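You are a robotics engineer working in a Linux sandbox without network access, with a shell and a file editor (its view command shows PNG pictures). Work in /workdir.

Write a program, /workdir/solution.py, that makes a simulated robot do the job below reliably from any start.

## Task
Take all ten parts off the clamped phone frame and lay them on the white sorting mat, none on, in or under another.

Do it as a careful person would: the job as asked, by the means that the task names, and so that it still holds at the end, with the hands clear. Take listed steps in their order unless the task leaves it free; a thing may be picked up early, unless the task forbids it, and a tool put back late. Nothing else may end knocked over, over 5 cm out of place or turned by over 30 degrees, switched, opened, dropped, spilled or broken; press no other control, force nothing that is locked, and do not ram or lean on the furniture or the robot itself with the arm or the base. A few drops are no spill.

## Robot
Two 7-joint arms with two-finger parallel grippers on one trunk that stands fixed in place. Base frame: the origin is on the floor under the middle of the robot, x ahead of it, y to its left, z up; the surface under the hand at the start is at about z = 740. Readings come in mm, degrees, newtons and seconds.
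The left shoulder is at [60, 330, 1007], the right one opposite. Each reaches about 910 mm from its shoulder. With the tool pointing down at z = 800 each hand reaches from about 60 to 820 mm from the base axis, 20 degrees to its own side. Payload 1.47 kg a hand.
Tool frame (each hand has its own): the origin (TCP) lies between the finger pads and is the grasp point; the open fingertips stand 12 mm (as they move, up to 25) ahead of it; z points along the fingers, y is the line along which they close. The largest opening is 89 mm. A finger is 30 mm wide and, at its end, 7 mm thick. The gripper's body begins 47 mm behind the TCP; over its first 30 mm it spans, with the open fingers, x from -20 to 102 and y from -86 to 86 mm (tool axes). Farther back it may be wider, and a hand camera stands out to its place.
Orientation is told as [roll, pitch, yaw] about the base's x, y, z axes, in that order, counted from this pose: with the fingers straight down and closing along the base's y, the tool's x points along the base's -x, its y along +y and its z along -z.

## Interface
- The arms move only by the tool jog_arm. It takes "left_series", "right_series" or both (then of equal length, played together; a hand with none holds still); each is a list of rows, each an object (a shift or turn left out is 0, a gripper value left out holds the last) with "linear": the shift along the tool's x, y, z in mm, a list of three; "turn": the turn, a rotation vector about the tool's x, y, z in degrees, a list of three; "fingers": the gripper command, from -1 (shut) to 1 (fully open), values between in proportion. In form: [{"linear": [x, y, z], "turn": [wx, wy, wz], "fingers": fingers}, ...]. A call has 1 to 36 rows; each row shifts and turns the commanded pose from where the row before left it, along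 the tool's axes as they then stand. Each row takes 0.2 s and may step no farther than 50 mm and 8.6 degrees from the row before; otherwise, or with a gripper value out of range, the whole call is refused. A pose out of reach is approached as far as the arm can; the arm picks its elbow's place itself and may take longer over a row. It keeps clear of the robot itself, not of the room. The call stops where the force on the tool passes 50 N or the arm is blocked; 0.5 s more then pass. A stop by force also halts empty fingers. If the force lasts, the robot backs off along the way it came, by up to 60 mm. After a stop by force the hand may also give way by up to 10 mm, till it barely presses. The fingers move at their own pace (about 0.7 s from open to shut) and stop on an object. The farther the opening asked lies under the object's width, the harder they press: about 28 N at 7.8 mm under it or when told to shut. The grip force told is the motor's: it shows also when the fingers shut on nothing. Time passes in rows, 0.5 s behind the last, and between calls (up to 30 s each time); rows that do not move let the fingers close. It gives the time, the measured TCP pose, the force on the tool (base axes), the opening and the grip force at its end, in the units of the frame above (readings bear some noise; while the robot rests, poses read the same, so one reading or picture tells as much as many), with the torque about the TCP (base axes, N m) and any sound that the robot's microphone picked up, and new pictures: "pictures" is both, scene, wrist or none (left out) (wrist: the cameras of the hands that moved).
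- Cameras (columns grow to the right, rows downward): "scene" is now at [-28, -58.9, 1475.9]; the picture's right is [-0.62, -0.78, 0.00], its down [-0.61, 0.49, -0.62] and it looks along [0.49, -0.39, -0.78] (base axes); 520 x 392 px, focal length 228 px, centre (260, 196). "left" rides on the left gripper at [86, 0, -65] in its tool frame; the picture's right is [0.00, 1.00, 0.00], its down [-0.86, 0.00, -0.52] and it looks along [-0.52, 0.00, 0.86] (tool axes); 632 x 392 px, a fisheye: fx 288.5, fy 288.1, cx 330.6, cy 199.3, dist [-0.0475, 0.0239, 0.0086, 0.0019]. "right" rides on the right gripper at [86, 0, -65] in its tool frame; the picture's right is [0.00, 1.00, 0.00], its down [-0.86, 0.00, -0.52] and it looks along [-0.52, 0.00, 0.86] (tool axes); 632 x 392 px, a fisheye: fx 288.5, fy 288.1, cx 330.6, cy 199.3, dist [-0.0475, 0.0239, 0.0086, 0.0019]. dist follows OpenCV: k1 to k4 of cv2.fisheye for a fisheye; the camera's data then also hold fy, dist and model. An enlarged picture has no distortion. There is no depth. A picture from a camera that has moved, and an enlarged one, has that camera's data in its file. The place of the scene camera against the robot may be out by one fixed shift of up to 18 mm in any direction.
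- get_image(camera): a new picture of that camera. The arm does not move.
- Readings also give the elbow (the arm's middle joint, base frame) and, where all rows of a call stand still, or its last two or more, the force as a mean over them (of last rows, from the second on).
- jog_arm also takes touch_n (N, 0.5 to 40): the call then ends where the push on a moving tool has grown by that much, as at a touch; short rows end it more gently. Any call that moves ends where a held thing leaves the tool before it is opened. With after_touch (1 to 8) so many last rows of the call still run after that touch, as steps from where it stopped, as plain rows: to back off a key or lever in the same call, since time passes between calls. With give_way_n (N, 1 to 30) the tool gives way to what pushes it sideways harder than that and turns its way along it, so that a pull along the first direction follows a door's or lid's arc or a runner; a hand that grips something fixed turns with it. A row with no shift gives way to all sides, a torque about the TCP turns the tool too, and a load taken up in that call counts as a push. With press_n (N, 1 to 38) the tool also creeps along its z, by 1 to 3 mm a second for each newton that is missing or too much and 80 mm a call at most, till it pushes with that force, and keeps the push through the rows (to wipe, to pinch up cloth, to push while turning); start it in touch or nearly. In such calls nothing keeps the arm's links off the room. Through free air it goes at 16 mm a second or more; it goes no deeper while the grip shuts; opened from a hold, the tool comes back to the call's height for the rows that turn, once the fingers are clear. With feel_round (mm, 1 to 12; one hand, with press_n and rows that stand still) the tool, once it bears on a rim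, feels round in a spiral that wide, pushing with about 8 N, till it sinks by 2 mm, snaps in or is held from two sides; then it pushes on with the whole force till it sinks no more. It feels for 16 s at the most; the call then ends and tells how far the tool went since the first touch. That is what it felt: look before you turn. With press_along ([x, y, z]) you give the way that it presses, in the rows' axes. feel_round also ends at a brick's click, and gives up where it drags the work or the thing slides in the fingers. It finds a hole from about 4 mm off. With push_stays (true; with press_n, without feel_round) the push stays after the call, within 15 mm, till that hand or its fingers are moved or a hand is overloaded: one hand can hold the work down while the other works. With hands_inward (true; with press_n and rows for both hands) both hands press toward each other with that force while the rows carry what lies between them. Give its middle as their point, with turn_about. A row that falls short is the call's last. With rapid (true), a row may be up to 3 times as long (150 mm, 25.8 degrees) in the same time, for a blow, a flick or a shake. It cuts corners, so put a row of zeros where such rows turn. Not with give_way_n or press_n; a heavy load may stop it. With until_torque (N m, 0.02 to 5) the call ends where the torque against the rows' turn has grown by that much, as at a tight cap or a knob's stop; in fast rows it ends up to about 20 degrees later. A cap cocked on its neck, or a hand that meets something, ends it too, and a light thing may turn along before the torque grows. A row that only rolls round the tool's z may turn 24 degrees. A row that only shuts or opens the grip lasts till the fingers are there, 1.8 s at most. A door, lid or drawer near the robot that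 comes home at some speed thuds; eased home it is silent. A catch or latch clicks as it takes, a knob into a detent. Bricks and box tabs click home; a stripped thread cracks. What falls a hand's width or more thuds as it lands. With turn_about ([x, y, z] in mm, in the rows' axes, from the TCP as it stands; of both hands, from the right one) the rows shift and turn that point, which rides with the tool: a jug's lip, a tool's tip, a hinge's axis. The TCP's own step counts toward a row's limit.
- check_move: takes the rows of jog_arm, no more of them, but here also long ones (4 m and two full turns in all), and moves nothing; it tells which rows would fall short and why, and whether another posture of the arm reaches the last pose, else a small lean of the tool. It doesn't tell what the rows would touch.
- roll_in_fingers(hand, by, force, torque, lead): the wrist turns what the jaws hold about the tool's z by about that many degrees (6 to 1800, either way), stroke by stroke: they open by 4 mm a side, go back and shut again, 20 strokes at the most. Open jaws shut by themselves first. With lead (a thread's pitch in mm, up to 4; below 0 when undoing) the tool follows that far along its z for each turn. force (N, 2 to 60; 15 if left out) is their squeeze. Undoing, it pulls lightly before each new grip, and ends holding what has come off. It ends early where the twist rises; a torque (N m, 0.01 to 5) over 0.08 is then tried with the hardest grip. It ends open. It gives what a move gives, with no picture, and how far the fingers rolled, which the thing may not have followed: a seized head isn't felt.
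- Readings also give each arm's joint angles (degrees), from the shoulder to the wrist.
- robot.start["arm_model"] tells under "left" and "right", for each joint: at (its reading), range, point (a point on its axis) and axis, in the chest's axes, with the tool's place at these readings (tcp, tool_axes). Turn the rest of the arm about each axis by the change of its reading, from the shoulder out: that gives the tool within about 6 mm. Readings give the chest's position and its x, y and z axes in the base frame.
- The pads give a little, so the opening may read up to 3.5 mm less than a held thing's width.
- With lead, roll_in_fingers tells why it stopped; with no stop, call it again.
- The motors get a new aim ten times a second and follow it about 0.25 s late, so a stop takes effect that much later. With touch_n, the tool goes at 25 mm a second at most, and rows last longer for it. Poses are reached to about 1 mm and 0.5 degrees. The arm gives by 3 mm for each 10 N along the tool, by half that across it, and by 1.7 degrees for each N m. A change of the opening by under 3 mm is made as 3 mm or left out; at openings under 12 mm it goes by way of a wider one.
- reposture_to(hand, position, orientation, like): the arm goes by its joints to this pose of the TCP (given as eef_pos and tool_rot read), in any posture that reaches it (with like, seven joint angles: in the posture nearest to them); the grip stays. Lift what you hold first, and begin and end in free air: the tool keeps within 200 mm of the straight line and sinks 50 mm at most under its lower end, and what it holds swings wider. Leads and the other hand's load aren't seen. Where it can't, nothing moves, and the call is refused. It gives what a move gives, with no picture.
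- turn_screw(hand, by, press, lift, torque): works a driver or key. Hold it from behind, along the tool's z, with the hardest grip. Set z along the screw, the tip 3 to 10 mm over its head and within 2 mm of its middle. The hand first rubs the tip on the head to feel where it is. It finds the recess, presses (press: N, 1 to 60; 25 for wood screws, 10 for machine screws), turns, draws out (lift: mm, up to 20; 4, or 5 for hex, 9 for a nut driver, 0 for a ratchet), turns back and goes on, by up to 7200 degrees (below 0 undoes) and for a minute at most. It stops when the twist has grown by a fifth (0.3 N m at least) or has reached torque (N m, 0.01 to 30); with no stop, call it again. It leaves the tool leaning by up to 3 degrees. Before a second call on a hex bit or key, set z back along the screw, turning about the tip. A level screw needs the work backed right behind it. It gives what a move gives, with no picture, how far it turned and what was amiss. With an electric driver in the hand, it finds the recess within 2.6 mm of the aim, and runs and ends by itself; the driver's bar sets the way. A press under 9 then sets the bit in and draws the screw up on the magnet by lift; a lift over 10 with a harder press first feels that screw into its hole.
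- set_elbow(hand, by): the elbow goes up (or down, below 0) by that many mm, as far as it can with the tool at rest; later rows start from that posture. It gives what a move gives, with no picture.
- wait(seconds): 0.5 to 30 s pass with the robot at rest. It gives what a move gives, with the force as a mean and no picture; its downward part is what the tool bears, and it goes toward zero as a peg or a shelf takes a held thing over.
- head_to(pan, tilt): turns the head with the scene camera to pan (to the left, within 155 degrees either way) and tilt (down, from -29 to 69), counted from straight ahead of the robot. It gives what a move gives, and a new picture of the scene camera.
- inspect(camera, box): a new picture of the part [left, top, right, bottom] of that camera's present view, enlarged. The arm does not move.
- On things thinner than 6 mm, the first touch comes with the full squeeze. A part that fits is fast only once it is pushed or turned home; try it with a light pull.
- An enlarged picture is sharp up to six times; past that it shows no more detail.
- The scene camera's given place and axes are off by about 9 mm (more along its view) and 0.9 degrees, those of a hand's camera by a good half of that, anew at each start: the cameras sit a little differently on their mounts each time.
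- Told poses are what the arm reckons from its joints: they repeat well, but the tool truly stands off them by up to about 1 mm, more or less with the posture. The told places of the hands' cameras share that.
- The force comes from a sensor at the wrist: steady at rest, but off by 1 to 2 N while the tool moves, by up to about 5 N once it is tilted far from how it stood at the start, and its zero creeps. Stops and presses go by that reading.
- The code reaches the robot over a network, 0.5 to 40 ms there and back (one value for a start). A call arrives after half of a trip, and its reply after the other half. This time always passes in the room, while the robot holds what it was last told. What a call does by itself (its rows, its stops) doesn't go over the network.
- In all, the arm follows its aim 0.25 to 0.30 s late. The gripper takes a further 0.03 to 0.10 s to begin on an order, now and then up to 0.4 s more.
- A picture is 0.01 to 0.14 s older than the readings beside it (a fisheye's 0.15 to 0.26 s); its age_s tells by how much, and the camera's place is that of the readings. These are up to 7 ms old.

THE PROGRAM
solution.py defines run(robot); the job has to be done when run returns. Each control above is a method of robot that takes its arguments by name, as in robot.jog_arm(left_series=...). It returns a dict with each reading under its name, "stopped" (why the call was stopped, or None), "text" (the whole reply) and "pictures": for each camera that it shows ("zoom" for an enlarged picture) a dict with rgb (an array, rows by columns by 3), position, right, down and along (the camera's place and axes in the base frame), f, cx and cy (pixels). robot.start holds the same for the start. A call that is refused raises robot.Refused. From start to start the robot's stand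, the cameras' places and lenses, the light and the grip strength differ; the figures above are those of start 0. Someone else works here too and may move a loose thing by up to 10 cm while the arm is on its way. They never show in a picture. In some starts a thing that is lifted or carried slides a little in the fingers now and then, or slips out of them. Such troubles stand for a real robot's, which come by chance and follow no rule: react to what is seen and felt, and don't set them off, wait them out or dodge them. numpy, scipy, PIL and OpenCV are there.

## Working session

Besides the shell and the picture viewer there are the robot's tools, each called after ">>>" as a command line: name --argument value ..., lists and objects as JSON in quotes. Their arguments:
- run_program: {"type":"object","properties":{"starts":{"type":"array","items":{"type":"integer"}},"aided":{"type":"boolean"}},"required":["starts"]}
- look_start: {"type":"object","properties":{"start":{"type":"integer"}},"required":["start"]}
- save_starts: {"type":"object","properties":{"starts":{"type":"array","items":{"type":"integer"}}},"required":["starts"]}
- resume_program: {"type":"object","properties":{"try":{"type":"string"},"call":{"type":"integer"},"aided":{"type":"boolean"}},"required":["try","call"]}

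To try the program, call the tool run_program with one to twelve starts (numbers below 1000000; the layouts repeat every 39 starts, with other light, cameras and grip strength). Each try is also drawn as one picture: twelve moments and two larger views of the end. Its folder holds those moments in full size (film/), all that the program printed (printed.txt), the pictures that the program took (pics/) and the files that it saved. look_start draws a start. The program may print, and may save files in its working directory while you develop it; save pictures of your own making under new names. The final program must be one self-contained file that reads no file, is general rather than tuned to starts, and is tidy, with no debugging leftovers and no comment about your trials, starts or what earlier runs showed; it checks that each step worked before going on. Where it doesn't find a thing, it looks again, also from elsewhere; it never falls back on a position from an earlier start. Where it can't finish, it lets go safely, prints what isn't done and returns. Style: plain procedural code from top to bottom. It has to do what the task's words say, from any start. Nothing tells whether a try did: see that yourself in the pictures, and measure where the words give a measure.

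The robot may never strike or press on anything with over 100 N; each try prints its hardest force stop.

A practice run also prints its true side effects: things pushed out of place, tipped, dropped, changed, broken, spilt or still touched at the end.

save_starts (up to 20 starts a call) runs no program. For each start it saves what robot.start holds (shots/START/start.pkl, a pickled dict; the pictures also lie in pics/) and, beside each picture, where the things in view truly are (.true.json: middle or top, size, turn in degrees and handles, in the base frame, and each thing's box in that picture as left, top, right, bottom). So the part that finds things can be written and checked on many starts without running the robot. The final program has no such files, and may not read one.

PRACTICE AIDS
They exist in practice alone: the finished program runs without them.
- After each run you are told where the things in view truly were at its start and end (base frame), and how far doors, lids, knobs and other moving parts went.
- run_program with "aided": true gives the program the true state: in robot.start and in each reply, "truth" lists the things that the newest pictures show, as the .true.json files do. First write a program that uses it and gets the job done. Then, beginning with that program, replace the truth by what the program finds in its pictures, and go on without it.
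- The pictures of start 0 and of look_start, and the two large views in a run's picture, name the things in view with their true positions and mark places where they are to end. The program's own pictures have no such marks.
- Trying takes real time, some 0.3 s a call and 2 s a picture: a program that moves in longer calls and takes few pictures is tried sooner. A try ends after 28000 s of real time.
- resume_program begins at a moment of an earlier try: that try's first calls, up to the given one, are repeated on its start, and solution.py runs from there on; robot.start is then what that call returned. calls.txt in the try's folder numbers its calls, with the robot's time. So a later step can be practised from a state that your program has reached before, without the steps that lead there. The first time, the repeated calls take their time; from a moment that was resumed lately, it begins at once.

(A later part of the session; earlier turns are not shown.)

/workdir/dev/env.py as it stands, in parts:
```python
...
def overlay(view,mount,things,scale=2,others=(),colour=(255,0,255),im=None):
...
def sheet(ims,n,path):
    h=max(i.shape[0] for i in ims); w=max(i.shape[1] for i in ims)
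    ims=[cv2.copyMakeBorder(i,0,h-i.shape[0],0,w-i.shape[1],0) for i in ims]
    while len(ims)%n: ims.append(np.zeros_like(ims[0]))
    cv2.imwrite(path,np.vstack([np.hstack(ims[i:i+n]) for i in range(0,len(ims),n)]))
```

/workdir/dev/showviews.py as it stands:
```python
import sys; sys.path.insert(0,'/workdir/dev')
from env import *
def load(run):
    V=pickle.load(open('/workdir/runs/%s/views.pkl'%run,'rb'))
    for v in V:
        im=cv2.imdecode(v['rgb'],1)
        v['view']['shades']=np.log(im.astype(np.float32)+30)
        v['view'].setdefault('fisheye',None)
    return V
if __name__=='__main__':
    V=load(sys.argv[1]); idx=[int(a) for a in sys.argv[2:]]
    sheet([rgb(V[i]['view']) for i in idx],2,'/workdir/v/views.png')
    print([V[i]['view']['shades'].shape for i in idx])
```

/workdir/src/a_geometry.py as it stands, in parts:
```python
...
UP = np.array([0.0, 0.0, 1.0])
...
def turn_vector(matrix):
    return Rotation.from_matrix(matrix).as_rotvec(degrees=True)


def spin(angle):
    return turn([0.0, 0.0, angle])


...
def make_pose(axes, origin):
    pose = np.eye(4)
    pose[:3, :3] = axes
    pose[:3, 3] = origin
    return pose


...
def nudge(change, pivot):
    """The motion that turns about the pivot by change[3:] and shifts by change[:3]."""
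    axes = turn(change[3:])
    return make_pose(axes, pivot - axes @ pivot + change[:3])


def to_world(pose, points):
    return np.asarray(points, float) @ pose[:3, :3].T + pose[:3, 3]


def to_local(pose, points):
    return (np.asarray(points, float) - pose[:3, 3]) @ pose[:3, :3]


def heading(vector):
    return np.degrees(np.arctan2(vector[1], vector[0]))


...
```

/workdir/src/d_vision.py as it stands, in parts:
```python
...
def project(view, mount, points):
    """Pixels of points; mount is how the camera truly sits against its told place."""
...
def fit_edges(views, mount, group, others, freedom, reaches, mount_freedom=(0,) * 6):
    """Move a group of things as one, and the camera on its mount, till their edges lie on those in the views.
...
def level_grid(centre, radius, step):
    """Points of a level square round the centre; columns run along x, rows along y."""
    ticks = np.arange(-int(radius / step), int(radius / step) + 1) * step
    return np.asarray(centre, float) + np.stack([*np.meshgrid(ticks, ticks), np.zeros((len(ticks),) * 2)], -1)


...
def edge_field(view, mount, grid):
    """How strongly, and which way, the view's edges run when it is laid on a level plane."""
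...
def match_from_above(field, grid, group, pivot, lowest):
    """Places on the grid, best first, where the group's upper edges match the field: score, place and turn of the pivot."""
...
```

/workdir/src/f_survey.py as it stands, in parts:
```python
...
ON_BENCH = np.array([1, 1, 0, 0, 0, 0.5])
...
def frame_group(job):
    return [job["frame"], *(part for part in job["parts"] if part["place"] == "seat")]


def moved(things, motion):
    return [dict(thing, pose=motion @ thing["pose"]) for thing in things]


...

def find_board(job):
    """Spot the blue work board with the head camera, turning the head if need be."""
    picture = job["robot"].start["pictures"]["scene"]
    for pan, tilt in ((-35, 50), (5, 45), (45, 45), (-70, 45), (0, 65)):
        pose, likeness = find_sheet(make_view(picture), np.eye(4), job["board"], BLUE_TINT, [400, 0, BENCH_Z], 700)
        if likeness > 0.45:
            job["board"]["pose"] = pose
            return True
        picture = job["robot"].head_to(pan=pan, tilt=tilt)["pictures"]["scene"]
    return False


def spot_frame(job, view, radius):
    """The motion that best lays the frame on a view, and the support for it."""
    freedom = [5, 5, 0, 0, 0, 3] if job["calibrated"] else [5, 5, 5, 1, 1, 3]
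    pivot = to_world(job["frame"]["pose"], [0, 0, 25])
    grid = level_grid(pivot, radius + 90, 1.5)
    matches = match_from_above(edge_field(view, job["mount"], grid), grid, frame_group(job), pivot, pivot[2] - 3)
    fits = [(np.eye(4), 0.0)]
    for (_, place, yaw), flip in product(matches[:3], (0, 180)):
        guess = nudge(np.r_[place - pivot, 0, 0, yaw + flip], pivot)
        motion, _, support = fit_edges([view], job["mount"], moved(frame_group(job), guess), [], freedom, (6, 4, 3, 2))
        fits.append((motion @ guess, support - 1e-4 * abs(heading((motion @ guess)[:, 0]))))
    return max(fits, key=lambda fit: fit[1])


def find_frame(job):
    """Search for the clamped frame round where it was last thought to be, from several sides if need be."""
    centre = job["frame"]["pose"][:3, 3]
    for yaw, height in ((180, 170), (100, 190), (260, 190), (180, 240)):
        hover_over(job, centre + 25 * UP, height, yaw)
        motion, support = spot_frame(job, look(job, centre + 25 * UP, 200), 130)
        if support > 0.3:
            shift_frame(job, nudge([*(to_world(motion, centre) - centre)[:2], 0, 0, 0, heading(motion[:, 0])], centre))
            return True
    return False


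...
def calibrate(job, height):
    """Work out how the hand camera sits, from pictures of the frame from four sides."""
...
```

View /workdir/v/views.png

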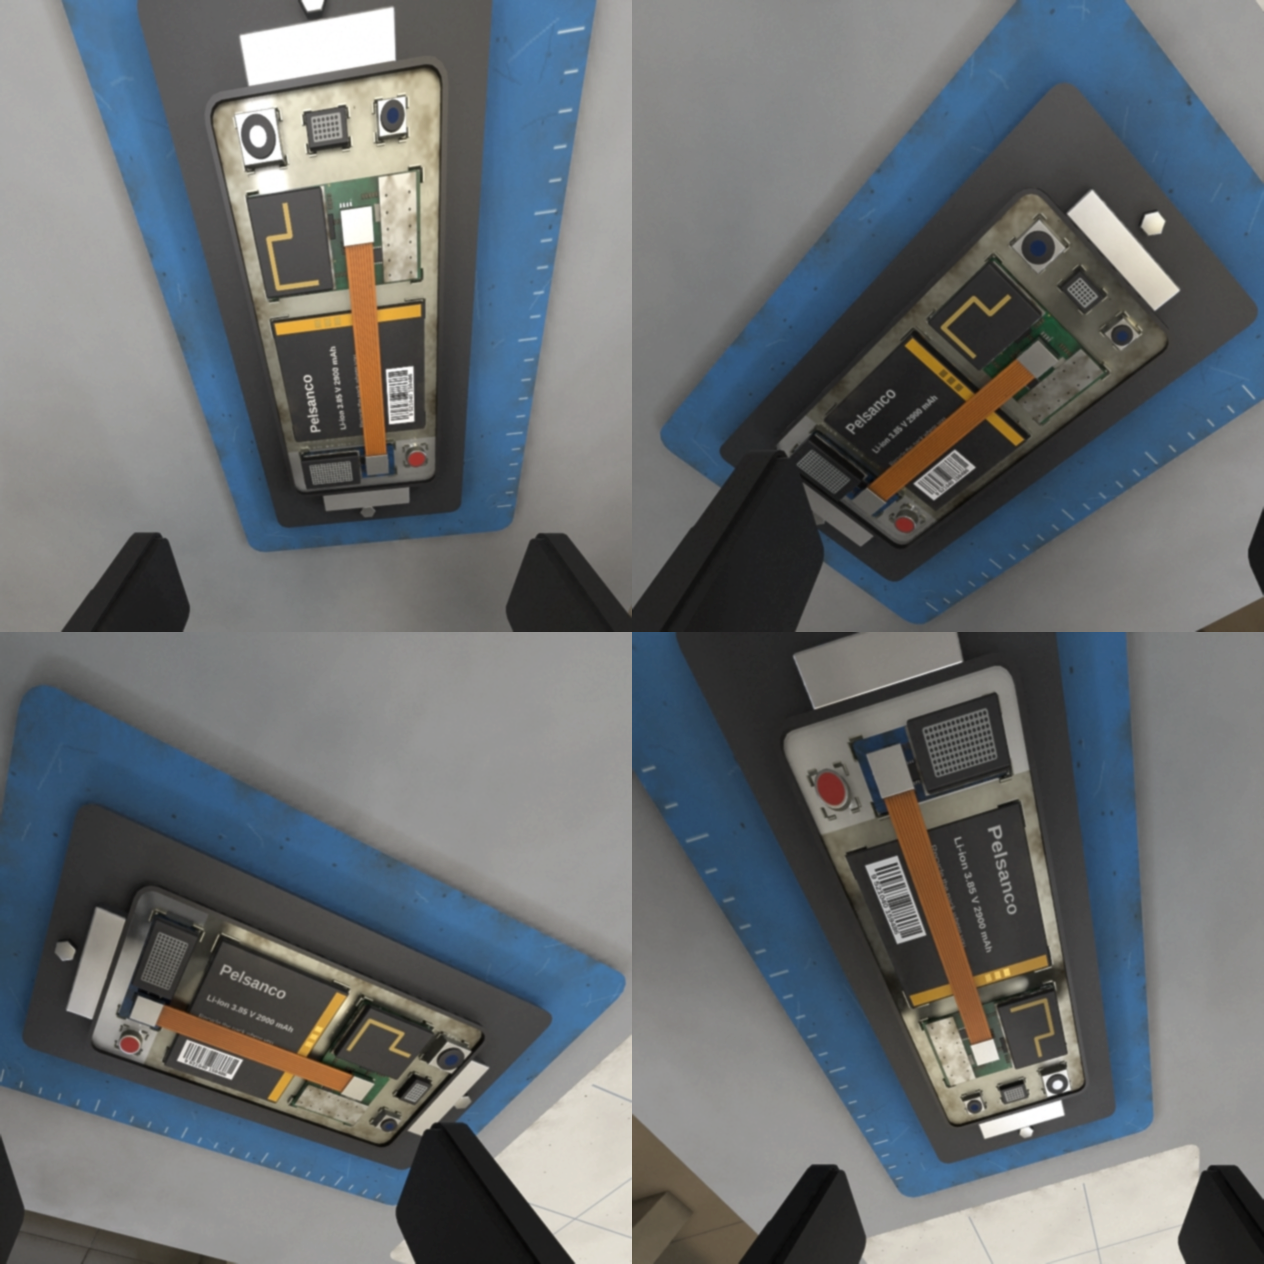

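```bash
cd /workdir && grep "fit frame" runs/029_start46/log.txt | sed -n '1,7p;13p;19p;25p;31p' | cut -c1-150; python - <<'E'
import sys; sys.path.insert(0,'/workdir/dev')
from showviews import *
V=load('029_start46'); ims=[]
for i in (0,1,3,4):
    v=V[i]; j=v['job']; m,s=spot_frame(j,v['view'],130 if i==0 else 25)
    print(i,round(s,2),to_world(m,j['frame']['pose'][:3,3]),turn_vector(m[:3,:3]),v['view']['focal'],v['view']['centre'])
    ims.append(overlay(v['view'],j['mount'],moved(frame_group(j),m),1))
sheet(ims,2,'/workdir/v/views.png')
E
cat runs/029_start46/pics/000_right.json | head -c 700; echo; cat runs/029_start45/pics/000_right.json | head -c 700
```

```text
   12    fit frame 11 d [1.6  2.14 9.6 ] [-0.86 -0.71  0.44] mount [0. 0. 0.] [0. 0. 0.] s0.46
   12    fit frame 11 d [ 1.01 -0.06  3.5 ] [-1.83  0.74  0.06] mount [0. 0. 0.] [0. 0. 0.] s0.27
   12    fit frame 11 d [-0.38 -1.31 -1.18] [-0.03  0.36 -0.58] mount [0. 0. 0.] [0. 0. 0.] s0.25
   13    fit frame 11 d [-0.01 -0.56  5.23] [-0.28  0.53 -0.08] mount [0. 0. 0.] [0. 0. 0.] s0.24
   13    fit frame 11 d [ 0.98 -0.35 -0.19] [ 0.44  0.89 -0.05] mount [0. 0. 0.] [0. 0. 0.] s0.20
   13    fit frame 11 d [-0.24  0.17 -0.47] [-0.46 -0.12 -0.07] mount [0. 0. 0.] [0. 0. 0.] s0.12
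   22    fit frame 11 d [-0.18  0.21  0.18] [-0.07  0.28 -0.3 ] mount [0. 0. 0.] [0. 0. 0.] s0.28
   28    fit frame 11 d [ 0.95 -0.21  0.94] [-1.57  1.23  0.02] mount [0. 0. 0.] [0. 0. 0.] s0.23
   34    fit frame 11 d [ 0.7   0.32 -0.16] [-1.53  1.61 -0.37] mount [0. 0. 0.] [0. 0. 0.] s0.30
   39    fit frame 11 d [0.08 0.73 1.34] [-0.58 -0.24 -0.07] mount [0. 0. 0.] [0. 0. 0.] s0.30
   40    fit frame 11 d [-0.26  1.36  0.  ] [ 0.    0.   -1.34] mount [-4.17  3.26  8.84] [0.35 0.59 0.05] s0.30
0 0.44 [629.78  57.4  749.56] [   1.13   -1.34 -179.56] [310.7 310.7] [320.9 402.2]
1 0.28 [626.53  45.6  740.18] [-0.08  0.28 -0.3 ] [359.8 359.8] [338.7 457.2]
3 0.3 [630.06  51.34 739.87] [-1.52  1.6  -0.36] [422.8 422.8] [199.5 401.3]
4 0.3 [622.43  59.49 741.34] [-0.57 -0.24 -0.07] [355. 355.] [381.1 458.2]
{"position": [351.2, -150.7, 1076.1], "right": [0.0006, 1.0, 0.0002], "down": [0.8563, -0.0007, 0.5164], "along": [0.5164, -0.0001, -0.8563], "f": 288.5, "cx": 330.6, "cy": 199.3, "fy": 288.1, "dist": [-0.0475, 0.0239, 0.0086, 0.0019], "model": "fisheye", "age_s": 0.216}
{"position": [291.5, -104.5, 1128.7], "right": [0.0016, 1.0, -0.0008], "down": [0.8555, -0.0009, 0.5178], "along": [0.5178, -0.0015, -0.8555], "f": 288.5, "cx": 330.6, "cy": 199.3, "fy": 288.1, "dist": [-0.0475, 0.0239, 0.0086, 0.0019], "model": "fisheye", "age_s": 0.199}
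```

View /workdir/v/views.png

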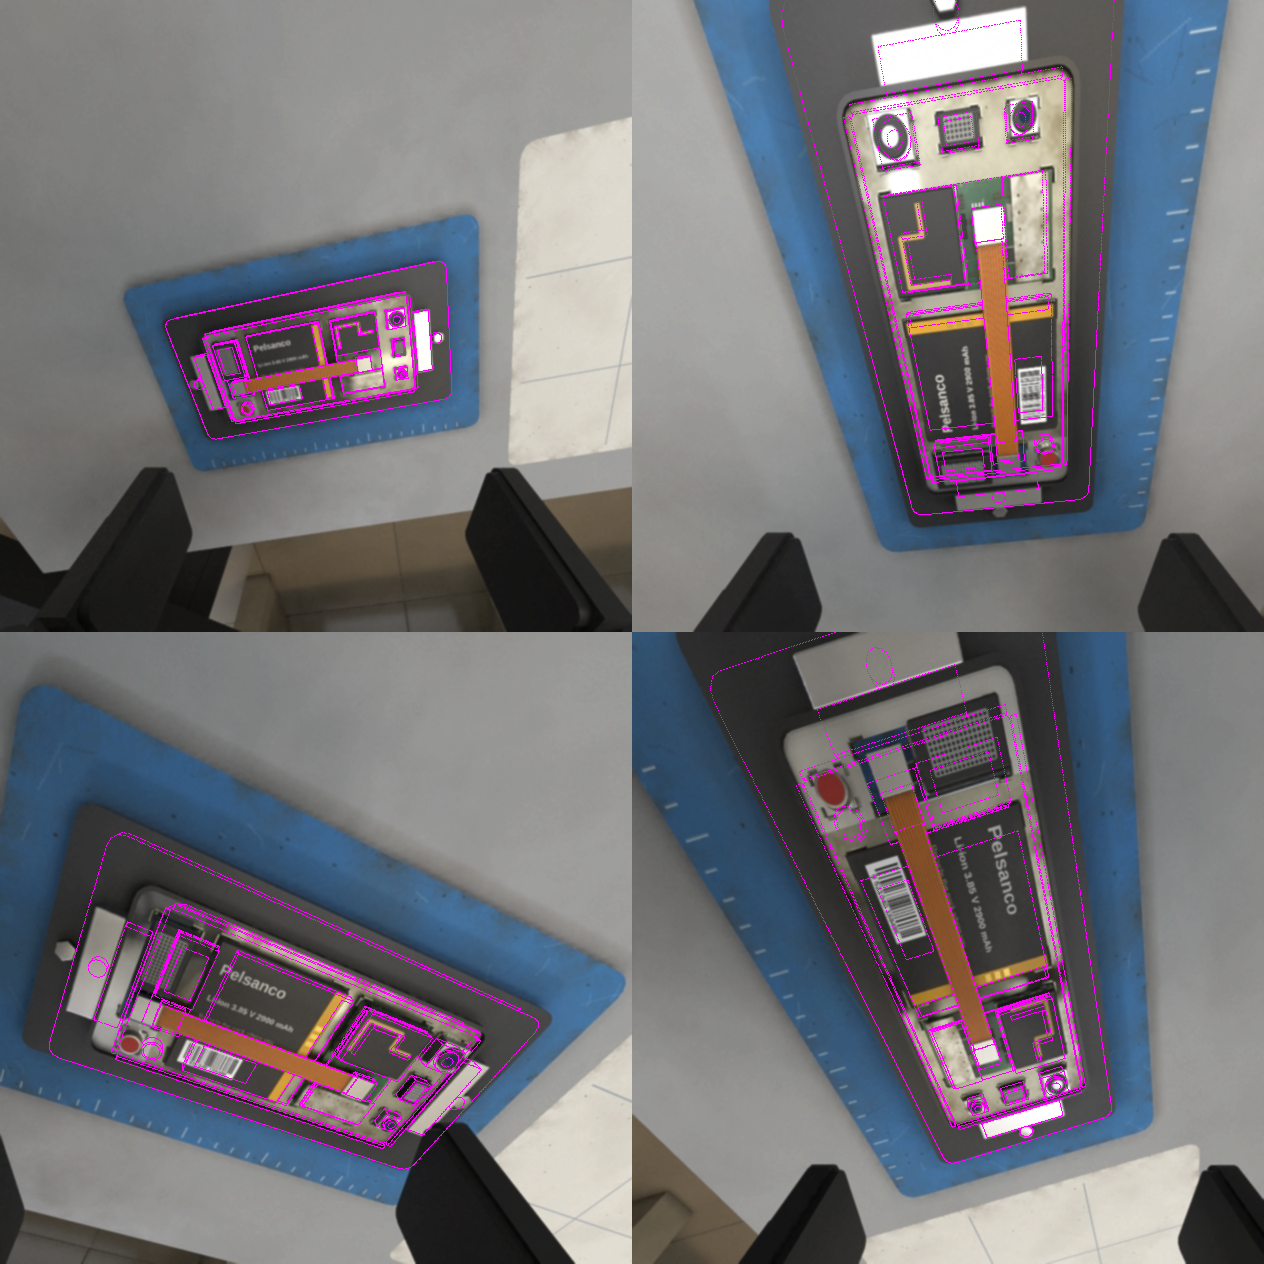

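```bash
cd /workdir && python - <<'E'
s=open('src/f_survey.py').read()
a=s.index('def spot_frame('); b=s.index('def find_frame(')
s=s[:a]+'''def spot_frame(job, view, radius):
    """The motion that best lays the frame on a view, and the support for it.

    Till the camera is calibrated, the frame may seem to lie higher or lower than it does.
    """
    freedom = [5, 5, 0, 0, 0, 3] if job["calibrated"] else [5, 5, 5, 1, 1, 3]
    pivot = to_world(job["frame"]["pose"], [0, 0, 25])
    matches = []
    for rise in (0,) if job["calibrated"] else range(-18, 19, 6):
        grid = level_grid(pivot + rise * UP, radius + 90, 1.5)
        matches += match_from_above(edge_field(view, job["mount"], grid), grid, frame_group(job), pivot, pivot[2] - 3)
    fits = [(np.eye(4), 0.0)]
    for (_, place, yaw), flip in product(sorted(matches, key=lambda match: -match[0])[:3], (0, 180)):
        guess = nudge(np.r_[place - pivot, 0, 0, yaw + flip], pivot)
        motion, _, support = fit_edges([view], job["mount"], moved(frame_group(job), guess), [], freedom, (6, 4, 3, 2))
        fits.append((motion @ guess, support - 1e-4 * abs(heading((motion @ guess)[:, 0]))))
    return max(fits, key=lambda fit: fit[1])


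'''+s[b:]
open('src/f_survey.py','w').write(s)
E
cat > dev/t_cal2.py <<'E'
import sys; sys.path.insert(0,'/workdir/dev')
from showviews import *
for r in sys.argv[1:]:
    V=load(r); j=V[1]['job']; it=iter(V[1:5]); t=time.time()
    hover_over=lambda *a:None
    look=lambda *a:next(it)['view']
    sf=spot_frame; S=[]
    import env
    env.hover_over=hover_over; env.look=look
    ff=env.fit_edges
    def fe(*a):
        x=ff(*a); S.append(x[2]); return x
    env.fit_edges=fe
    ok=calibrate(j,100); env.fit_edges=ff
    print(r,ok,np.array(S[:-1]).reshape(-1,6).max(1),round(S[-1],2),j['mount'][:3,3],turn_vector(j['mount'][:3,:3]),j['frame']['pose'][:3,3],'%.0fs'%(time.time()-t))
E
python dev/t_cal2.py 029_start46 029_start40 029_start41 029_start42 029_start43 029_start44 029_start45 029_start47 029_start48 029_start49 027_start8; sed -n '/PLAN main board seat/,/carry main/p' runs/029_start48/log.txt | grep -v "view\|o88" | cut -c1-200
```

```text
029_start46 True [0.64 0.54 0.55 0.61] 0.58 [-1.97  3.46 15.11] [ 0.23 -0.13 -0.31] [621.64  56.02 740.  ] 17s
029_start40 True [0.66 0.57 0.6  0.64] 0.61 [ 2.89 -4.24 -1.76] [-0.5  -0.28 -0.24] [622.13 -14.96 740.  ] 18s
029_start41 True [0.59 0.51 0.52 0.55] 0.53 [0.11 2.86 0.8 ] [-0.03 -0.33  0.05] [656.38  20.05 740.  ] 18s
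029_start42 True [0.62 0.5  0.53 0.58] 0.56 [ 0.7   5.51 -6.33] [ 0.38  0.39 -0.39] [585.5   20.59 740.  ] 18s
029_start43 True [0.63 0.56 0.55 0.61] 0.58 [-2.35 -3.47 -0.52] [0.23 0.48 0.31] [657.2   91.18 740.  ] 17s
029_start44 True [0.63 0.54 0.57 0.64] 0.58 [-2.06 -3.28 -0.57] [ 0.63 -0.19  0.19] [ 478.56 -298.96  740.  ] 17s
029_start45 True [0.57 0.45 0.51 0.54] 0.51 [ 2.08 -1.75 -0.15] [-0.22 -0.64 -0.14] [586.72  90.52 740.  ] 17s
029_start47 True [0.59 0.51 0.49 0.6 ] 0.54 [3.64 4.2  7.62] [-0.2  -0.03 -0.58] [ 528.87 -249.78  740.  ] 17s
029_start48 True [0.64 0.56 0.57 0.62] 0.59 [ 0.28 -2.87 -2.13] [-0.03  0.3  -0.19] [586.15 161.38 740.  ] 16s
029_start49 True [0.62 0.52 0.56 0.61] 0.56 [-4.92 -0.59 -4.62] [-0.12  0.37  0.15] [ 429.58 -249.72  740.  ] 15s
027_start8 True [0.64 0.57 0.57 0.65] 0.6 [-3.19  5.04  2.88] [-0.59  0.32 -0.13] [ 528.77 -249.85  740.  ] 15s
  229 PLAN main board seat m2.4 ov2.8 slack1.2 bears1 w34.0 (0, 0, 30) y [ 1. -0.  0.] tcp [36.    1.93 50.5 ] spot [299.15 -32.07   0.56]
  231    jog t192 n4 o54.0 tcp [ 36.04 -15.16  80.8 ] miss [-0.35 -0.04  0.72] low 54.0 w54.0 F [0.8, 0.1, 0.3] q [ 45  40  -5  97  20  14 -22] el 1196 
  233    fit frame 7 d [-0.12 -0.03  0.  ] [ 0.    0.   -0.16] mount [-0.25 -2.86 -2.13] [-0.03  0.3  -0.18] s0.50
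  233   aim_at main board True
  234    open 36.4 -> 36.7 F [0.7, 0.2, 0.2] tcp [ 35.23 -14.3   79.9 ]
  236    jog t196 n3 t6.0 tcp [35.29 -0.23 55.6 ] miss [-0.68  0.71 -0.29] low 26.9 w36.7 F [0.6, 0.3, 0.2] q [ 45  46  -4  92  20  13 -21] el 1174 
  236    jog t197 n1  tcp [36.13 -1.23 55.4 ] miss [-0.07  0.21 -0.1 ] low 26.7 w36.7 F [0.5, 0.3, 0.4] q [ 45  46  -4  92  20  13 -21] el 1175 
  239    jog t200 n8 t1.5 tcp [36.73  3.15 50.  ] miss [-1.11 -0.42  0.62] low 21.3 w36.7 F [0.7, 0.1, 0.8] q [ 45  47  -4  91  20  13 -21] el 1169 STOP 8 force on the tool changed by as muc
  241    open 0 -> 34.0 F [1.6, 2.4, 2.0] tcp [36.24  2.94 50.3 ]
  241   take_hold main board True
  245    jog t202 n5  tcp [36.36  1.39 50.2 ] miss [ 5.41  0.34 -5.89] low 21.3 w34.0 F [4.1, 3.9, -6.2] q [ 45  47  -4  91  20  13 -21] el 1170 
  248    jog t204 n3  tcp [37.09  3.5  78.1 ] miss [-4.28 -0.37  6.65] low 49.2 w34.0 F [0.5, 0.0, -0.1] q [ 45  44  -5  91  19  16 -20] el 1182 
  255    jog t208 n17  tcp [299.03 -26.84  70.6 ] miss [-0.9   0.55 -1.05] low 41.7 w34.0 F [0.7, 0.0, 0.0] q [ 14  54   5  73  20  28 -44] el 1138 
  257    jog t209 n4  tcp [299.87 -27.13  41.8 ] miss [-0.75 -0.29 -0.74] low 12.9 w34.0 F [0.8, 0.2, 0.1] q [ 14  57   6  72  21  25 -46] el 1122 
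  260    jog t211 n5 t2.5 tcp [299.37 -27.34  31.2 ] miss [-0.77  0.2  -0.29] low 2.3 w34.0 F [0.8, 0.1, 0.0] q [ 14  58   7  72  21  24 -46] el 1118 
  262    jog t212 n6 t2.0 tcp [299.23 -27.76  28.8 ] miss [-2.22  0.34  3.04] low -0.1 w34.0 F [0.8, -0.1, 0.6] q [ 14  58   7  72  21  24 -46] el 1116 STOP 4 force on the tool changed by as muc
  262   carry main board True
```

```bash
cd /workdir && awk '$2>195 && $2<205' runs/029_start48/calls.txt; echo; for f in runs/029_start4?/log.txt runs/027*/log.txt; do grep -A1 "take_hold.*True" $f | grep jog | python -c "
import sys,re
for l in sys.stdin:
    m=[float(x) for x in re.search(r'miss \[(.*?)\]',l).group(1).split()]; F=eval(re.search(r'F (\[.*?\])',l).group(1))
    if sum(x*x for x in m)>4 or sum(x*x for x in F)>9: print('$f'[5:16],l[6:170].strip())
"; done; cat > solution.py <<'E'
import numpy as np
from scipy.spatial.transform import Rotation
def run(robot):
    r=robot.start
    A=Rotation.from_euler("xyz", r["right_tool_rot"], degrees=True).as_matrix()@np.diag([-1.,1,-1])
    print(r['right_eef_pos'],r['right_force'],r['right_wrist_torque'],r['right_width'])
    for k in range(7):
        r=robot.jog_arm(right_series=[{'linear':(A.T@[0,0,2.0]).round(1).tolist()}])
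        print(r['t'],r['right_eef_pos'],r['right_tool_rot'],r['right_force'],r['right_wrist_torque'],r['right_width'],r['stopped'])
    print(r['text'][:300])
E
```

```text
126 196.3 s jog_arm
127 197.1 s jog_arm
128 199.6 s jog_arm
129 200.8 s jog_arm
130 202.3 s jog_arm
131 203.5 s jog_arm

029_start40 jog t310 n5  tcp [ 62.95 -21.7   55.4 ] miss [ 2.87 -0.42 -2.43] low 26.5 w10.7 F [-1.1, 1.4, -10.4] q [ 72  56 -49  95  -1  37  86] el 1143
029_start45 jog t197 n5  tcp [36.55 -0.66 58.1 ] miss [-1.58 -0.72  4.09] low 33.2 w34.0 F [0.4, 0.0, 1.9] q [ 39  52  -6  67   5  60 -12] el 1143
029_start48 jog t58 n5  tcp [-62.64  17.97  60.4 ] miss [ 1.62  0.51 -1.94] low 32.0 w16.7 F [0.1, 0.3, -0.1] q [ 62  57 -22  66  24  45  -8] el 1125
029_start48 jog t202 n5  tcp [36.36  1.39 50.2 ] miss [ 5.41  0.34 -5.89] low 21.3 w34.0 F [4.1, 3.9, -6.2] q [ 45  47  -4  91  20  13 -21] el 1170
027_start9/ jog t385 n5  tcp [36.05  0.69 51.2 ] miss [ 4.61  0.   -6.35] low 22.3 w34.0 F [3.0, 3.3, -6.7] q [ 24  49  17  90 -28  15  13] el 1163
027_start9/ jog t494 n5  tcp [-61.4  -23.21  54.5 ] miss [ 2.33 -0.57 -3.91] low 25.5 w11.5 F [1.0, -0.5, -9.0] q [ 32  46  19  90 -30  26  23] el 1176
027_start9/ jog t782 n5  tcp [ 62.72 -21.5   55.6 ] miss [ 2.84 -1.11 -2.98] low 26.6 w9.2 F [-2.0, 2.0, -10.3] q [ 51  65  -3  51 -39  73 110] el 1084
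```

>>> resume_program --try "029_start48" --call 129 --aided true

```text
start 48: the program ran to its end; ended at 206 s after 7 calls; force stops 0; side effects: frame main is still touched; picture: runs/030_start48/film.png
truly, at the start (base frame, mm): white sorting mat top [788.0, -61.0, 740.0], turned 135.0 degrees; blue charging board middle [547.0, 211.0, 764.0], turned -45.0 degrees; vibration motor middle [523.0, 187.0, 764.0], turned -45.0 degrees; green main board middle [612.0, 136.0, 764.0], turned -45.0 degrees; earpiece middle [634.0, 115.0, 764.0], turned -45.0 degrees; small camera module middle [619.0, 100.0, 765.0], turned -45.0 degrees; large camera module middle [649.0, 130.0, 765.0], turned -45.0 degrees; black pouch battery middle [574.0, 174.0, 764.0], turned -45.0 degrees; orange ribbon connector middle [573.0, 165.0, 768.0], turned -45.0 degrees; loudspeaker module middle [554.0, 217.0, 768.0], turned -45.0 degrees; antenna cover middle [624.0, 148.0, 768.0], turned -45.0 degrees; clamped phone frame middle [586.0, 162.0, 755.0], turned -45.0 degrees; blue work board middle [583.0, 158.0, 743.0], turned -45.0 degrees
truly, at the end (base frame, mm): white sorting mat top [788.0, -61.0, 740.0], turned 135.0 degrees; blue charging board middle [544.0, 208.0, 764.0], turned -45.0 degrees; vibration motor middle [520.0, 184.0, 764.0], turned -45.0 degrees; green main board middle [611.0, 136.0, 778.0], turned -45.0 degrees; earpiece middle [631.0, 111.0, 764.0], turned -45.0 degrees; small camera module middle [616.0, 97.0, 765.0], turned -45.0 degrees; large camera module middle [646.0, 127.0, 765.0], turned -45.0 degrees; black pouch battery middle [687.0, -59.0, 743.0], turned -135.0 degrees; orange ribbon connector middle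 [787.0, -127.0, 742.0], turned 45.0 degrees; loudspeaker module middle [788.0, -184.0, 742.0], turned -45.0 degrees; antenna cover middle [726.0, -122.0, 742.0], turned -135.0 degrees; clamped phone frame middle [583.0, 159.0, 755.0], turned -45.0 degrees; blue work board middle [582.0, 158.0, 743.0], turned -45.0 degrees
[612.1, 137.7, 790.5] [1.6, 2.4, 2.0] [0.0, 0.09, 0.02] 34.0
201.6 [612.1, 137.6, 790.5] [-0.1, 30.2, -134.8] [2.7, 3.6, -0.3] [0.03, 0.03, 0.01] 34.0 None
202.3 [612.1, 137.6, 790.5] [0.0, 30.1, -134.8] [3.2, 3.1, -2.1] [0.07, -0.02, 0.03] 34.0 None
203.1 [611.9, 137.5, 790.5] [0.1, 30.0, -134.8] [4.5, 4.2, -4.6] [0.06, -0.05, -0.01] 34.0 None
203.9 [611.4, 136.7, 790.5] [0.1, 29.9, -135.0] [3.7, 4.0, -6.3] [0.07, -0.12, -0.16] 34.0 None
204.7 [611.1, 136.2, 790.5] [0.0, 29.6, -135.1] [3.6, 3.8, -7.8] [0.06, -0.04, -0.24] 34.0 None
205.5 [610.0, 134.5, 790.4] [-0.1, 29.4, -135.3] [1.9, 2.1, -9.4] [0.03, -0.02, -0.28] 34.0 None
206.4 [612.3, 137.6, 804.4] [0.0, 30.1, -134.7] [0.6, 0.3, 0.1] [-0.06, 0.06, 0.02] 34.0 None
t: 206.4
left_eef_pos: [414.3, 494.8, 992.3]
left_tool_rot: [-0.4, -0.2, 30.9]
left_force: [-0.2, 0.0, -0.3]
left_wrist_torque: [0.0, -0.02, 0.0]
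left_width: 88.7
left_grip_force: 0.0
left_joint angles: [59.3, -51.8, -62.6, 125.9, -44.3, 85.6, -135.9]
left_elbow: [-10.0, 539.0, 1207.0]
right_eef_pos
```

```bash
cd /workdir && cat > solution.py <<'E'
import numpy as np, cv2
from scipy.spatial.transform import Rotation
def run(robot):
    r=robot.start
    A=Rotation.from_euler("xyz", r["right_tool_rot"], degrees=True).as_matrix()@np.diag([-1.,1,-1])
    def go(d,**k):
        r=robot.jog_arm(right_series=[{'linear':(A.T@d).round(1).tolist()}],**k)
        print(np.round(d,1),r['right_eef_pos'],r['right_force'],r['right_wrist_torque'],r['right_width'],r['right_joint angles'],r['stopped'])
    z=robot.inspect(camera='right',box=[230,120,430,320])['pictures']['zoom']['rgb']; cv2.imwrite('a.png',z[...,::-1])
    for k in range(3): go(-1.5*A[:,2])
    for k in range(2): go(np.array([0,0,2.]))
    z=robot.inspect(camera='right',box=[230,120,430,320])['pictures']['zoom']['rgb']; cv2.imwrite('b.png',z[...,::-1])
    r=robot.jog_arm(right_series=[{'fingers':-0.17}]); print(r['right_eef_pos'],r['right_force'],r['right_width'])
    go(np.array([0,0,0.]))
E
```

```text
(no output)
```

>>> resume_program --try "029_start48" --call 129 --aided true

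```text
start 48: the program ran to its end; ended at 207 s after 9 calls; force stops 0; side effects: none; picture: runs/031_start48/film.png
truly, at the start (base frame, mm): white sorting mat top [788.0, -61.0, 740.0], turned 135.0 degrees; blue charging board middle [547.0, 211.0, 764.0], turned -45.0 degrees; vibration motor middle [523.0, 187.0, 764.0], turned -45.0 degrees; green main board middle [612.0, 136.0, 764.0], turned -45.0 degrees; earpiece middle [634.0, 115.0, 764.0], turned -45.0 degrees; small camera module middle [619.0, 100.0, 765.0], turned -45.0 degrees; large camera module middle [649.0, 130.0, 765.0], turned -45.0 degrees; black pouch battery middle [574.0, 174.0, 764.0], turned -45.0 degrees; orange ribbon connector middle [573.0, 165.0, 768.0], turned -45.0 degrees; loudspeaker module middle [554.0, 217.0, 768.0], turned -45.0 degrees; antenna cover middle [624.0, 148.0, 768.0], turned -45.0 degrees; clamped phone frame middle [586.0, 162.0, 755.0], turned -45.0 degrees; blue work board middle [583.0, 158.0, 743.0], turned -45.0 degrees
truly, at the end (base frame, mm): white sorting mat top [788.0, -61.0, 740.0], turned 135.0 degrees; blue charging board middle [544.0, 208.0, 764.0], turned -45.0 degrees; vibration motor middle [520.0, 184.0, 764.0], turned -45.0 degrees; green main board middle [608.0, 133.0, 764.0], turned -45.0 degrees; large camera module middle [646.0, 126.0, 765.0], turned -45.0 degrees; black pouch battery middle [687.0, -59.0, 743.0], turned -135.0 degrees; orange ribbon connector middle [787.0, -127.0, 742.0], turned 45.0 degrees; antenna cover middle [726.0, -122.0, 742.0], turned -135.0 degrees; clamped phone frame middle [583.0, 158.0, 755.0], turned -45.0 degrees; blue work board middle [582.0, 158.0, 743.0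], turned -45.0 degrees
[-0.5 -0.5  1.3] [612.1, 137.6, 790.5] [4.4, 4.3, -0.7] [0.1, 0.04, 0.03] 34.0 [44.3, 46.7, -3.9, 91.3, 20.3, 12.5, -21.5] None
[-0.5 -0.5  1.3] [611.9, 137.4, 790.5] [5.0, 5.1, -1.9] [0.09, 0.01, -0.01] 34.0 [44.3, 46.7, -3.9, 91.3, 20.3, 12.5, -21.5] None
[-0.5 -0.5  1.3] [611.4, 136.3, 790.3] [5.1, 5.5, -3.4] [0.1, -0.05, -0.14] 34.0 [44.4, 46.5, -4.0, 91.7, 20.4, 12.3, -21.3] None
[0. 0. 2.] [610.6, 135.1, 790.3] [4.6, 4.6, -5.2] [0.13, -0.01, -0.24] 34.0 [44.7, 46.3, -4.3, 91.9, 20.3, 12.5, -20.9] None
[0. 0. 2.] [610.0, 134.7, 790.4] [3.8, 4.2, -6.9] [0.12, -0.05, -0.29] 34.0 [44.8, 46.2, -4.4, 92.0, 20.3, 12.7, -20.8] None
[610.0, 134.6, 790.4] [0.4, 0.3, 0.1] 36.7
[0. 0. 0.] [610.0, 134.7, 790.4] [0.6, 0.2, 0.2] [-0.05, 0.06, 0.02] 36.7 [44.7, 46.2, -4.4, 92.0, 20.2, 12.8, -20.7] None
```

```bash
cd /workdir && cp runs/031_start48/a.png v/a.png; cp runs/031_start48/b.png v/b.png; python -c "
import cv2,numpy as np
cv2.imwrite('v/views.png',np.hstack([cv2.imread('v/a.png'),cv2.imread('v/b.png')]))"; cat > solution.py <<'E'
import numpy as np, cv2
from scipy.spatial.transform import Rotation
def run(robot):
    r=robot.start
    A=Rotation.from_euler("xyz", r["right_tool_rot"], degrees=True).as_matrix()@np.diag([-1.,1,-1])
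    def go(d,**k):
        r=robot.jog_arm(right_series=[{'linear':(A.T@d).round(1).tolist()}],**k)
        print(np.round(d,1),r['right_eef_pos'],r['right_force'],r['right_width'],r['stopped'])
    def fingers(f):
        r=robot.jog_arm(right_series=[{'fingers':f}]); print('f',r['right_eef_pos'],r['right_force'],r['right_width'])
    fingers(-0.17)
    go(np.array([0,0,2.])); go(np.array([0,0,-1.5]))
    fingers(-1)
    for k in range(3): go(np.array([0,0,2.]))
E
```

```text
(no output)
```

>>> resume_program --try "029_start48" --call 129 --aided true

```text
start 48: the program ran to its end; ended at 210 s after 7 calls; force stops 0; side effects: frame main is still touched; picture: runs/032_start48/film.png
truly, at the start (base frame, mm): white sorting mat top [788.0, -61.0, 740.0], turned 135.0 degrees; blue charging board middle [547.0, 211.0, 764.0], turned -45.0 degrees; vibration motor middle [523.0, 187.0, 764.0], turned -45.0 degrees; green main board middle [612.0, 136.0, 764.0], turned -45.0 degrees; earpiece middle [634.0, 115.0, 764.0], turned -45.0 degrees; small camera module middle [619.0, 100.0, 765.0], turned -45.0 degrees; large camera module middle [649.0, 130.0, 765.0], turned -45.0 degrees; black pouch battery middle [574.0, 174.0, 764.0], turned -45.0 degrees; orange ribbon connector middle [573.0, 165.0, 768.0], turned -45.0 degrees; loudspeaker module middle [554.0, 217.0, 768.0], turned -45.0 degrees; antenna cover middle [624.0, 148.0, 768.0], turned -45.0 degrees; clamped phone frame middle [586.0, 162.0, 755.0], turned -45.0 degrees; blue work board middle [583.0, 158.0, 743.0], turned -45.0 degrees
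truly, at the end (base frame, mm): white sorting mat top [788.0, -61.0, 740.0], turned 135.0 degrees; blue charging board middle [546.0, 210.0, 764.0], turned -45.0 degrees; vibration motor middle [522.0, 185.0, 764.0], turned -45.0 degrees; green main board middle [610.0, 135.0, 768.0], turned -45.0 degrees; large camera module middle [648.0, 130.0, 765.0], turned -45.0 degrees; black pouch battery middle [687.0, -59.0, 743.0], turned -135.0 degrees; orange ribbon connector middle [787.0, -127.0, 742.0], turned 45.0 degrees; loudspeaker module middle [788.0, -184.0, 742.0], turned -45.0 degrees; antenna cover middle [726.0, -122.0, 742.0], turned -135.0 degrees; clamped phone frame middle [585.0, 161.0, 755.0], turned -45.0 degrees; blue work board middle [583.0, 158.0, 743.0], turned -45.0 degrees
f [612.0, 136.2, 790.0] [0.2, -0.1, 2.5] 36.7
[0. 0. 2.] [611.9, 137.3, 793.1] [0.5, 0.2, 0.0] 36.7 None
[ 0.   0.  -1.5] [612.2, 137.1, 790.7] [0.6, 0.0, 0.2] 36.7 None
f [612.1, 137.2, 790.9] [0.2, -0.4, 1.8] 34.0
[0. 0. 2.] [612.1, 137.2, 790.9] [1.5, 1.0, -2.2] 34.0 None
[0. 0. 2.] [612.1, 137.3, 791.0] [1.8, 1.1, -6.5] 34.0 None
[0. 0. 2.] [611.8, 136.8, 795.0] [0.6, 0.3, -0.1] 34.0 None
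```

View /workdir/v/views.png

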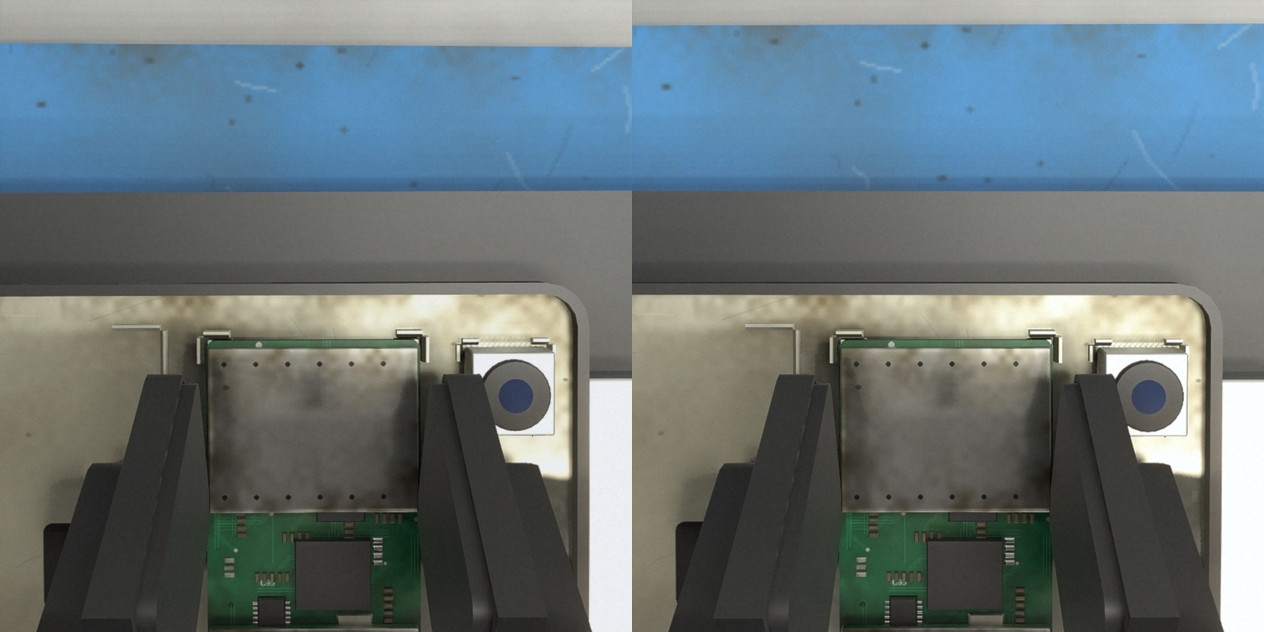

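```bash
cd /workdir && python - <<'E'
s=open('src/f_survey.py').read()
s=s.replace('''def find_board(job):''','''def refit(job, view, group, others, spread):
    """The motion that lays a group, which may have been shifted by the spread, on a view, and the support for it."""
    fits = []
    for shift in (np.zeros(3), *(spread * spin(angle)[:, 0] for angle in range(0, 360, 60))):
        guess = make_pose(np.eye(3), shift)
        motion, _, support = fit_edges([view], job["mount"], moved(group, guess), others, 2 * ON_BENCH, (10, 6, 4, 3, 2))
        fits.append((motion @ guess, support))
    return max(fits, key=lambda fit: fit[1])


def find_board(job):''')
open('src/f_survey.py','w').write(s)
E
cat > dev/t_refit.py <<'E'
import sys,re; sys.path.insert(0,'/workdir/dev')
from showviews import *
for r in sys.argv[1:]:
    V=load(r); out=[]; t=time.time(); n=0
    for i,v in enumerate(V[7:],7):
        j=v['job']; view=v['view']
        if view['fisheye'] is not None: continue
        cam=view['camera'][:3,3]; c=j['frame']['pose'][:3,3]
        q=project(view,j['mount'],c+20*UP)
        if cam[2]>960 and np.abs(q-316).max()<130:
            m,s=refit(j,view,frame_group(j),[],6); n+=1
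            d=to_local(j['frame']['pose'],to_world(m,c)); out.append('(%.1f %.1f %.1f° %.2f)'%(d[0],d[1],heading(m[:,0]),s))
    print(r,' '.join(out),'%.1fs'%((time.time()-t)/n))
E
python dev/t_refit.py 029_start48 029_start44 029_start43 029_start47 029_start45
```

```text
029_start48 (-1.0 0.4 0.0° 0.59) (-0.7 -0.6 0.4° 0.59) (-1.2 -0.1 -0.1° 0.58) (-0.6 0.7 -0.2° 0.57) (-0.6 0.4 -0.1° 0.52) (-0.0 -3.2 -0.8° 0.53) (-0.5 -2.5 -0.5° 0.53) (-0.8 -1.9 -0.3° 0.51) (-1.0 -1.4 -0.1° 0.50) (-1.4 0.1 -0.1° 0.50) (-0.3 -0.1 -0.2° 0.49) (-0.6 0.0 -0.2° 0.49) 0.3s
029_start44 (0.8 0.1 0.0° 0.63) (-0.1 -0.5 0.4° 0.63) (0.2 -0.6 -0.0° 0.60) (0.4 -0.7 0.0° 0.61) (0.5 -0.5 0.0° 0.59) (0.6 -2.3 -0.7° 0.60) (0.1 -0.2 -0.3° 0.59) (0.3 0.1 0.0° 0.59) (0.1 -0.5 0.2° 0.58) (0.2 -0.8 0.3° 0.58) (0.3 -0.3 -0.1° 0.58) 0.3s
029_start43 (-1.5 0.4 0.0° 0.59) (-0.9 0.3 -0.0° 0.58) (-2.2 0.3 -0.2° 0.56) (-0.9 -0.5 -0.4° 0.55) (-1.1 -0.9 -0.3° 0.52) (-0.9 -0.6 -0.2° 0.51) (-0.2 -0.8 -0.1° 0.51) (-0.7 0.2 -0.0° 0.50) (-1.4 0.1 -0.2° 0.49) (-1.0 -0.0 -0.0° 0.48) (-0.2 -0.1 -0.2° 0.47) 0.3s
029_start47 (-0.5 0.1 -0.0° 0.55) (-0.8 -0.1 0.4° 0.54) (-1.2 0.1 0.0° 0.53) (-0.8 0.3 0.0° 0.53) (-0.7 0.2 -0.1° 0.49) (-0.6 -0.5 -0.6° 0.47) (-0.9 -0.1 -0.2° 0.46) (-0.9 0.3 -0.0° 0.46) (-0.5 0.1 0.1° 0.45) (-0.7 -0.1 0.1° 0.45) (-0.1 1.0 -0.1° 0.43) 0.3s
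029_start45 (-1.3 0.3 0.1° 0.52) (-1.1 0.1 0.1° 0.51) (-1.5 -0.1 -0.0° 0.49) (-2.1 1.1 0.1° 0.48) (-2.0 0.7 -0.0° 0.44) (-1.8 -0.2 -0.5° 0.44) (-1.2 0.0 -0.1° 0.44) (-1.6 1.1 -0.1° 0.43) (-1.8 0.5 -0.2° 0.43) (-2.3 0.4 -0.0° 0.42) (-2.1 -0.6 -0.1° 0.42) 0.3s
```

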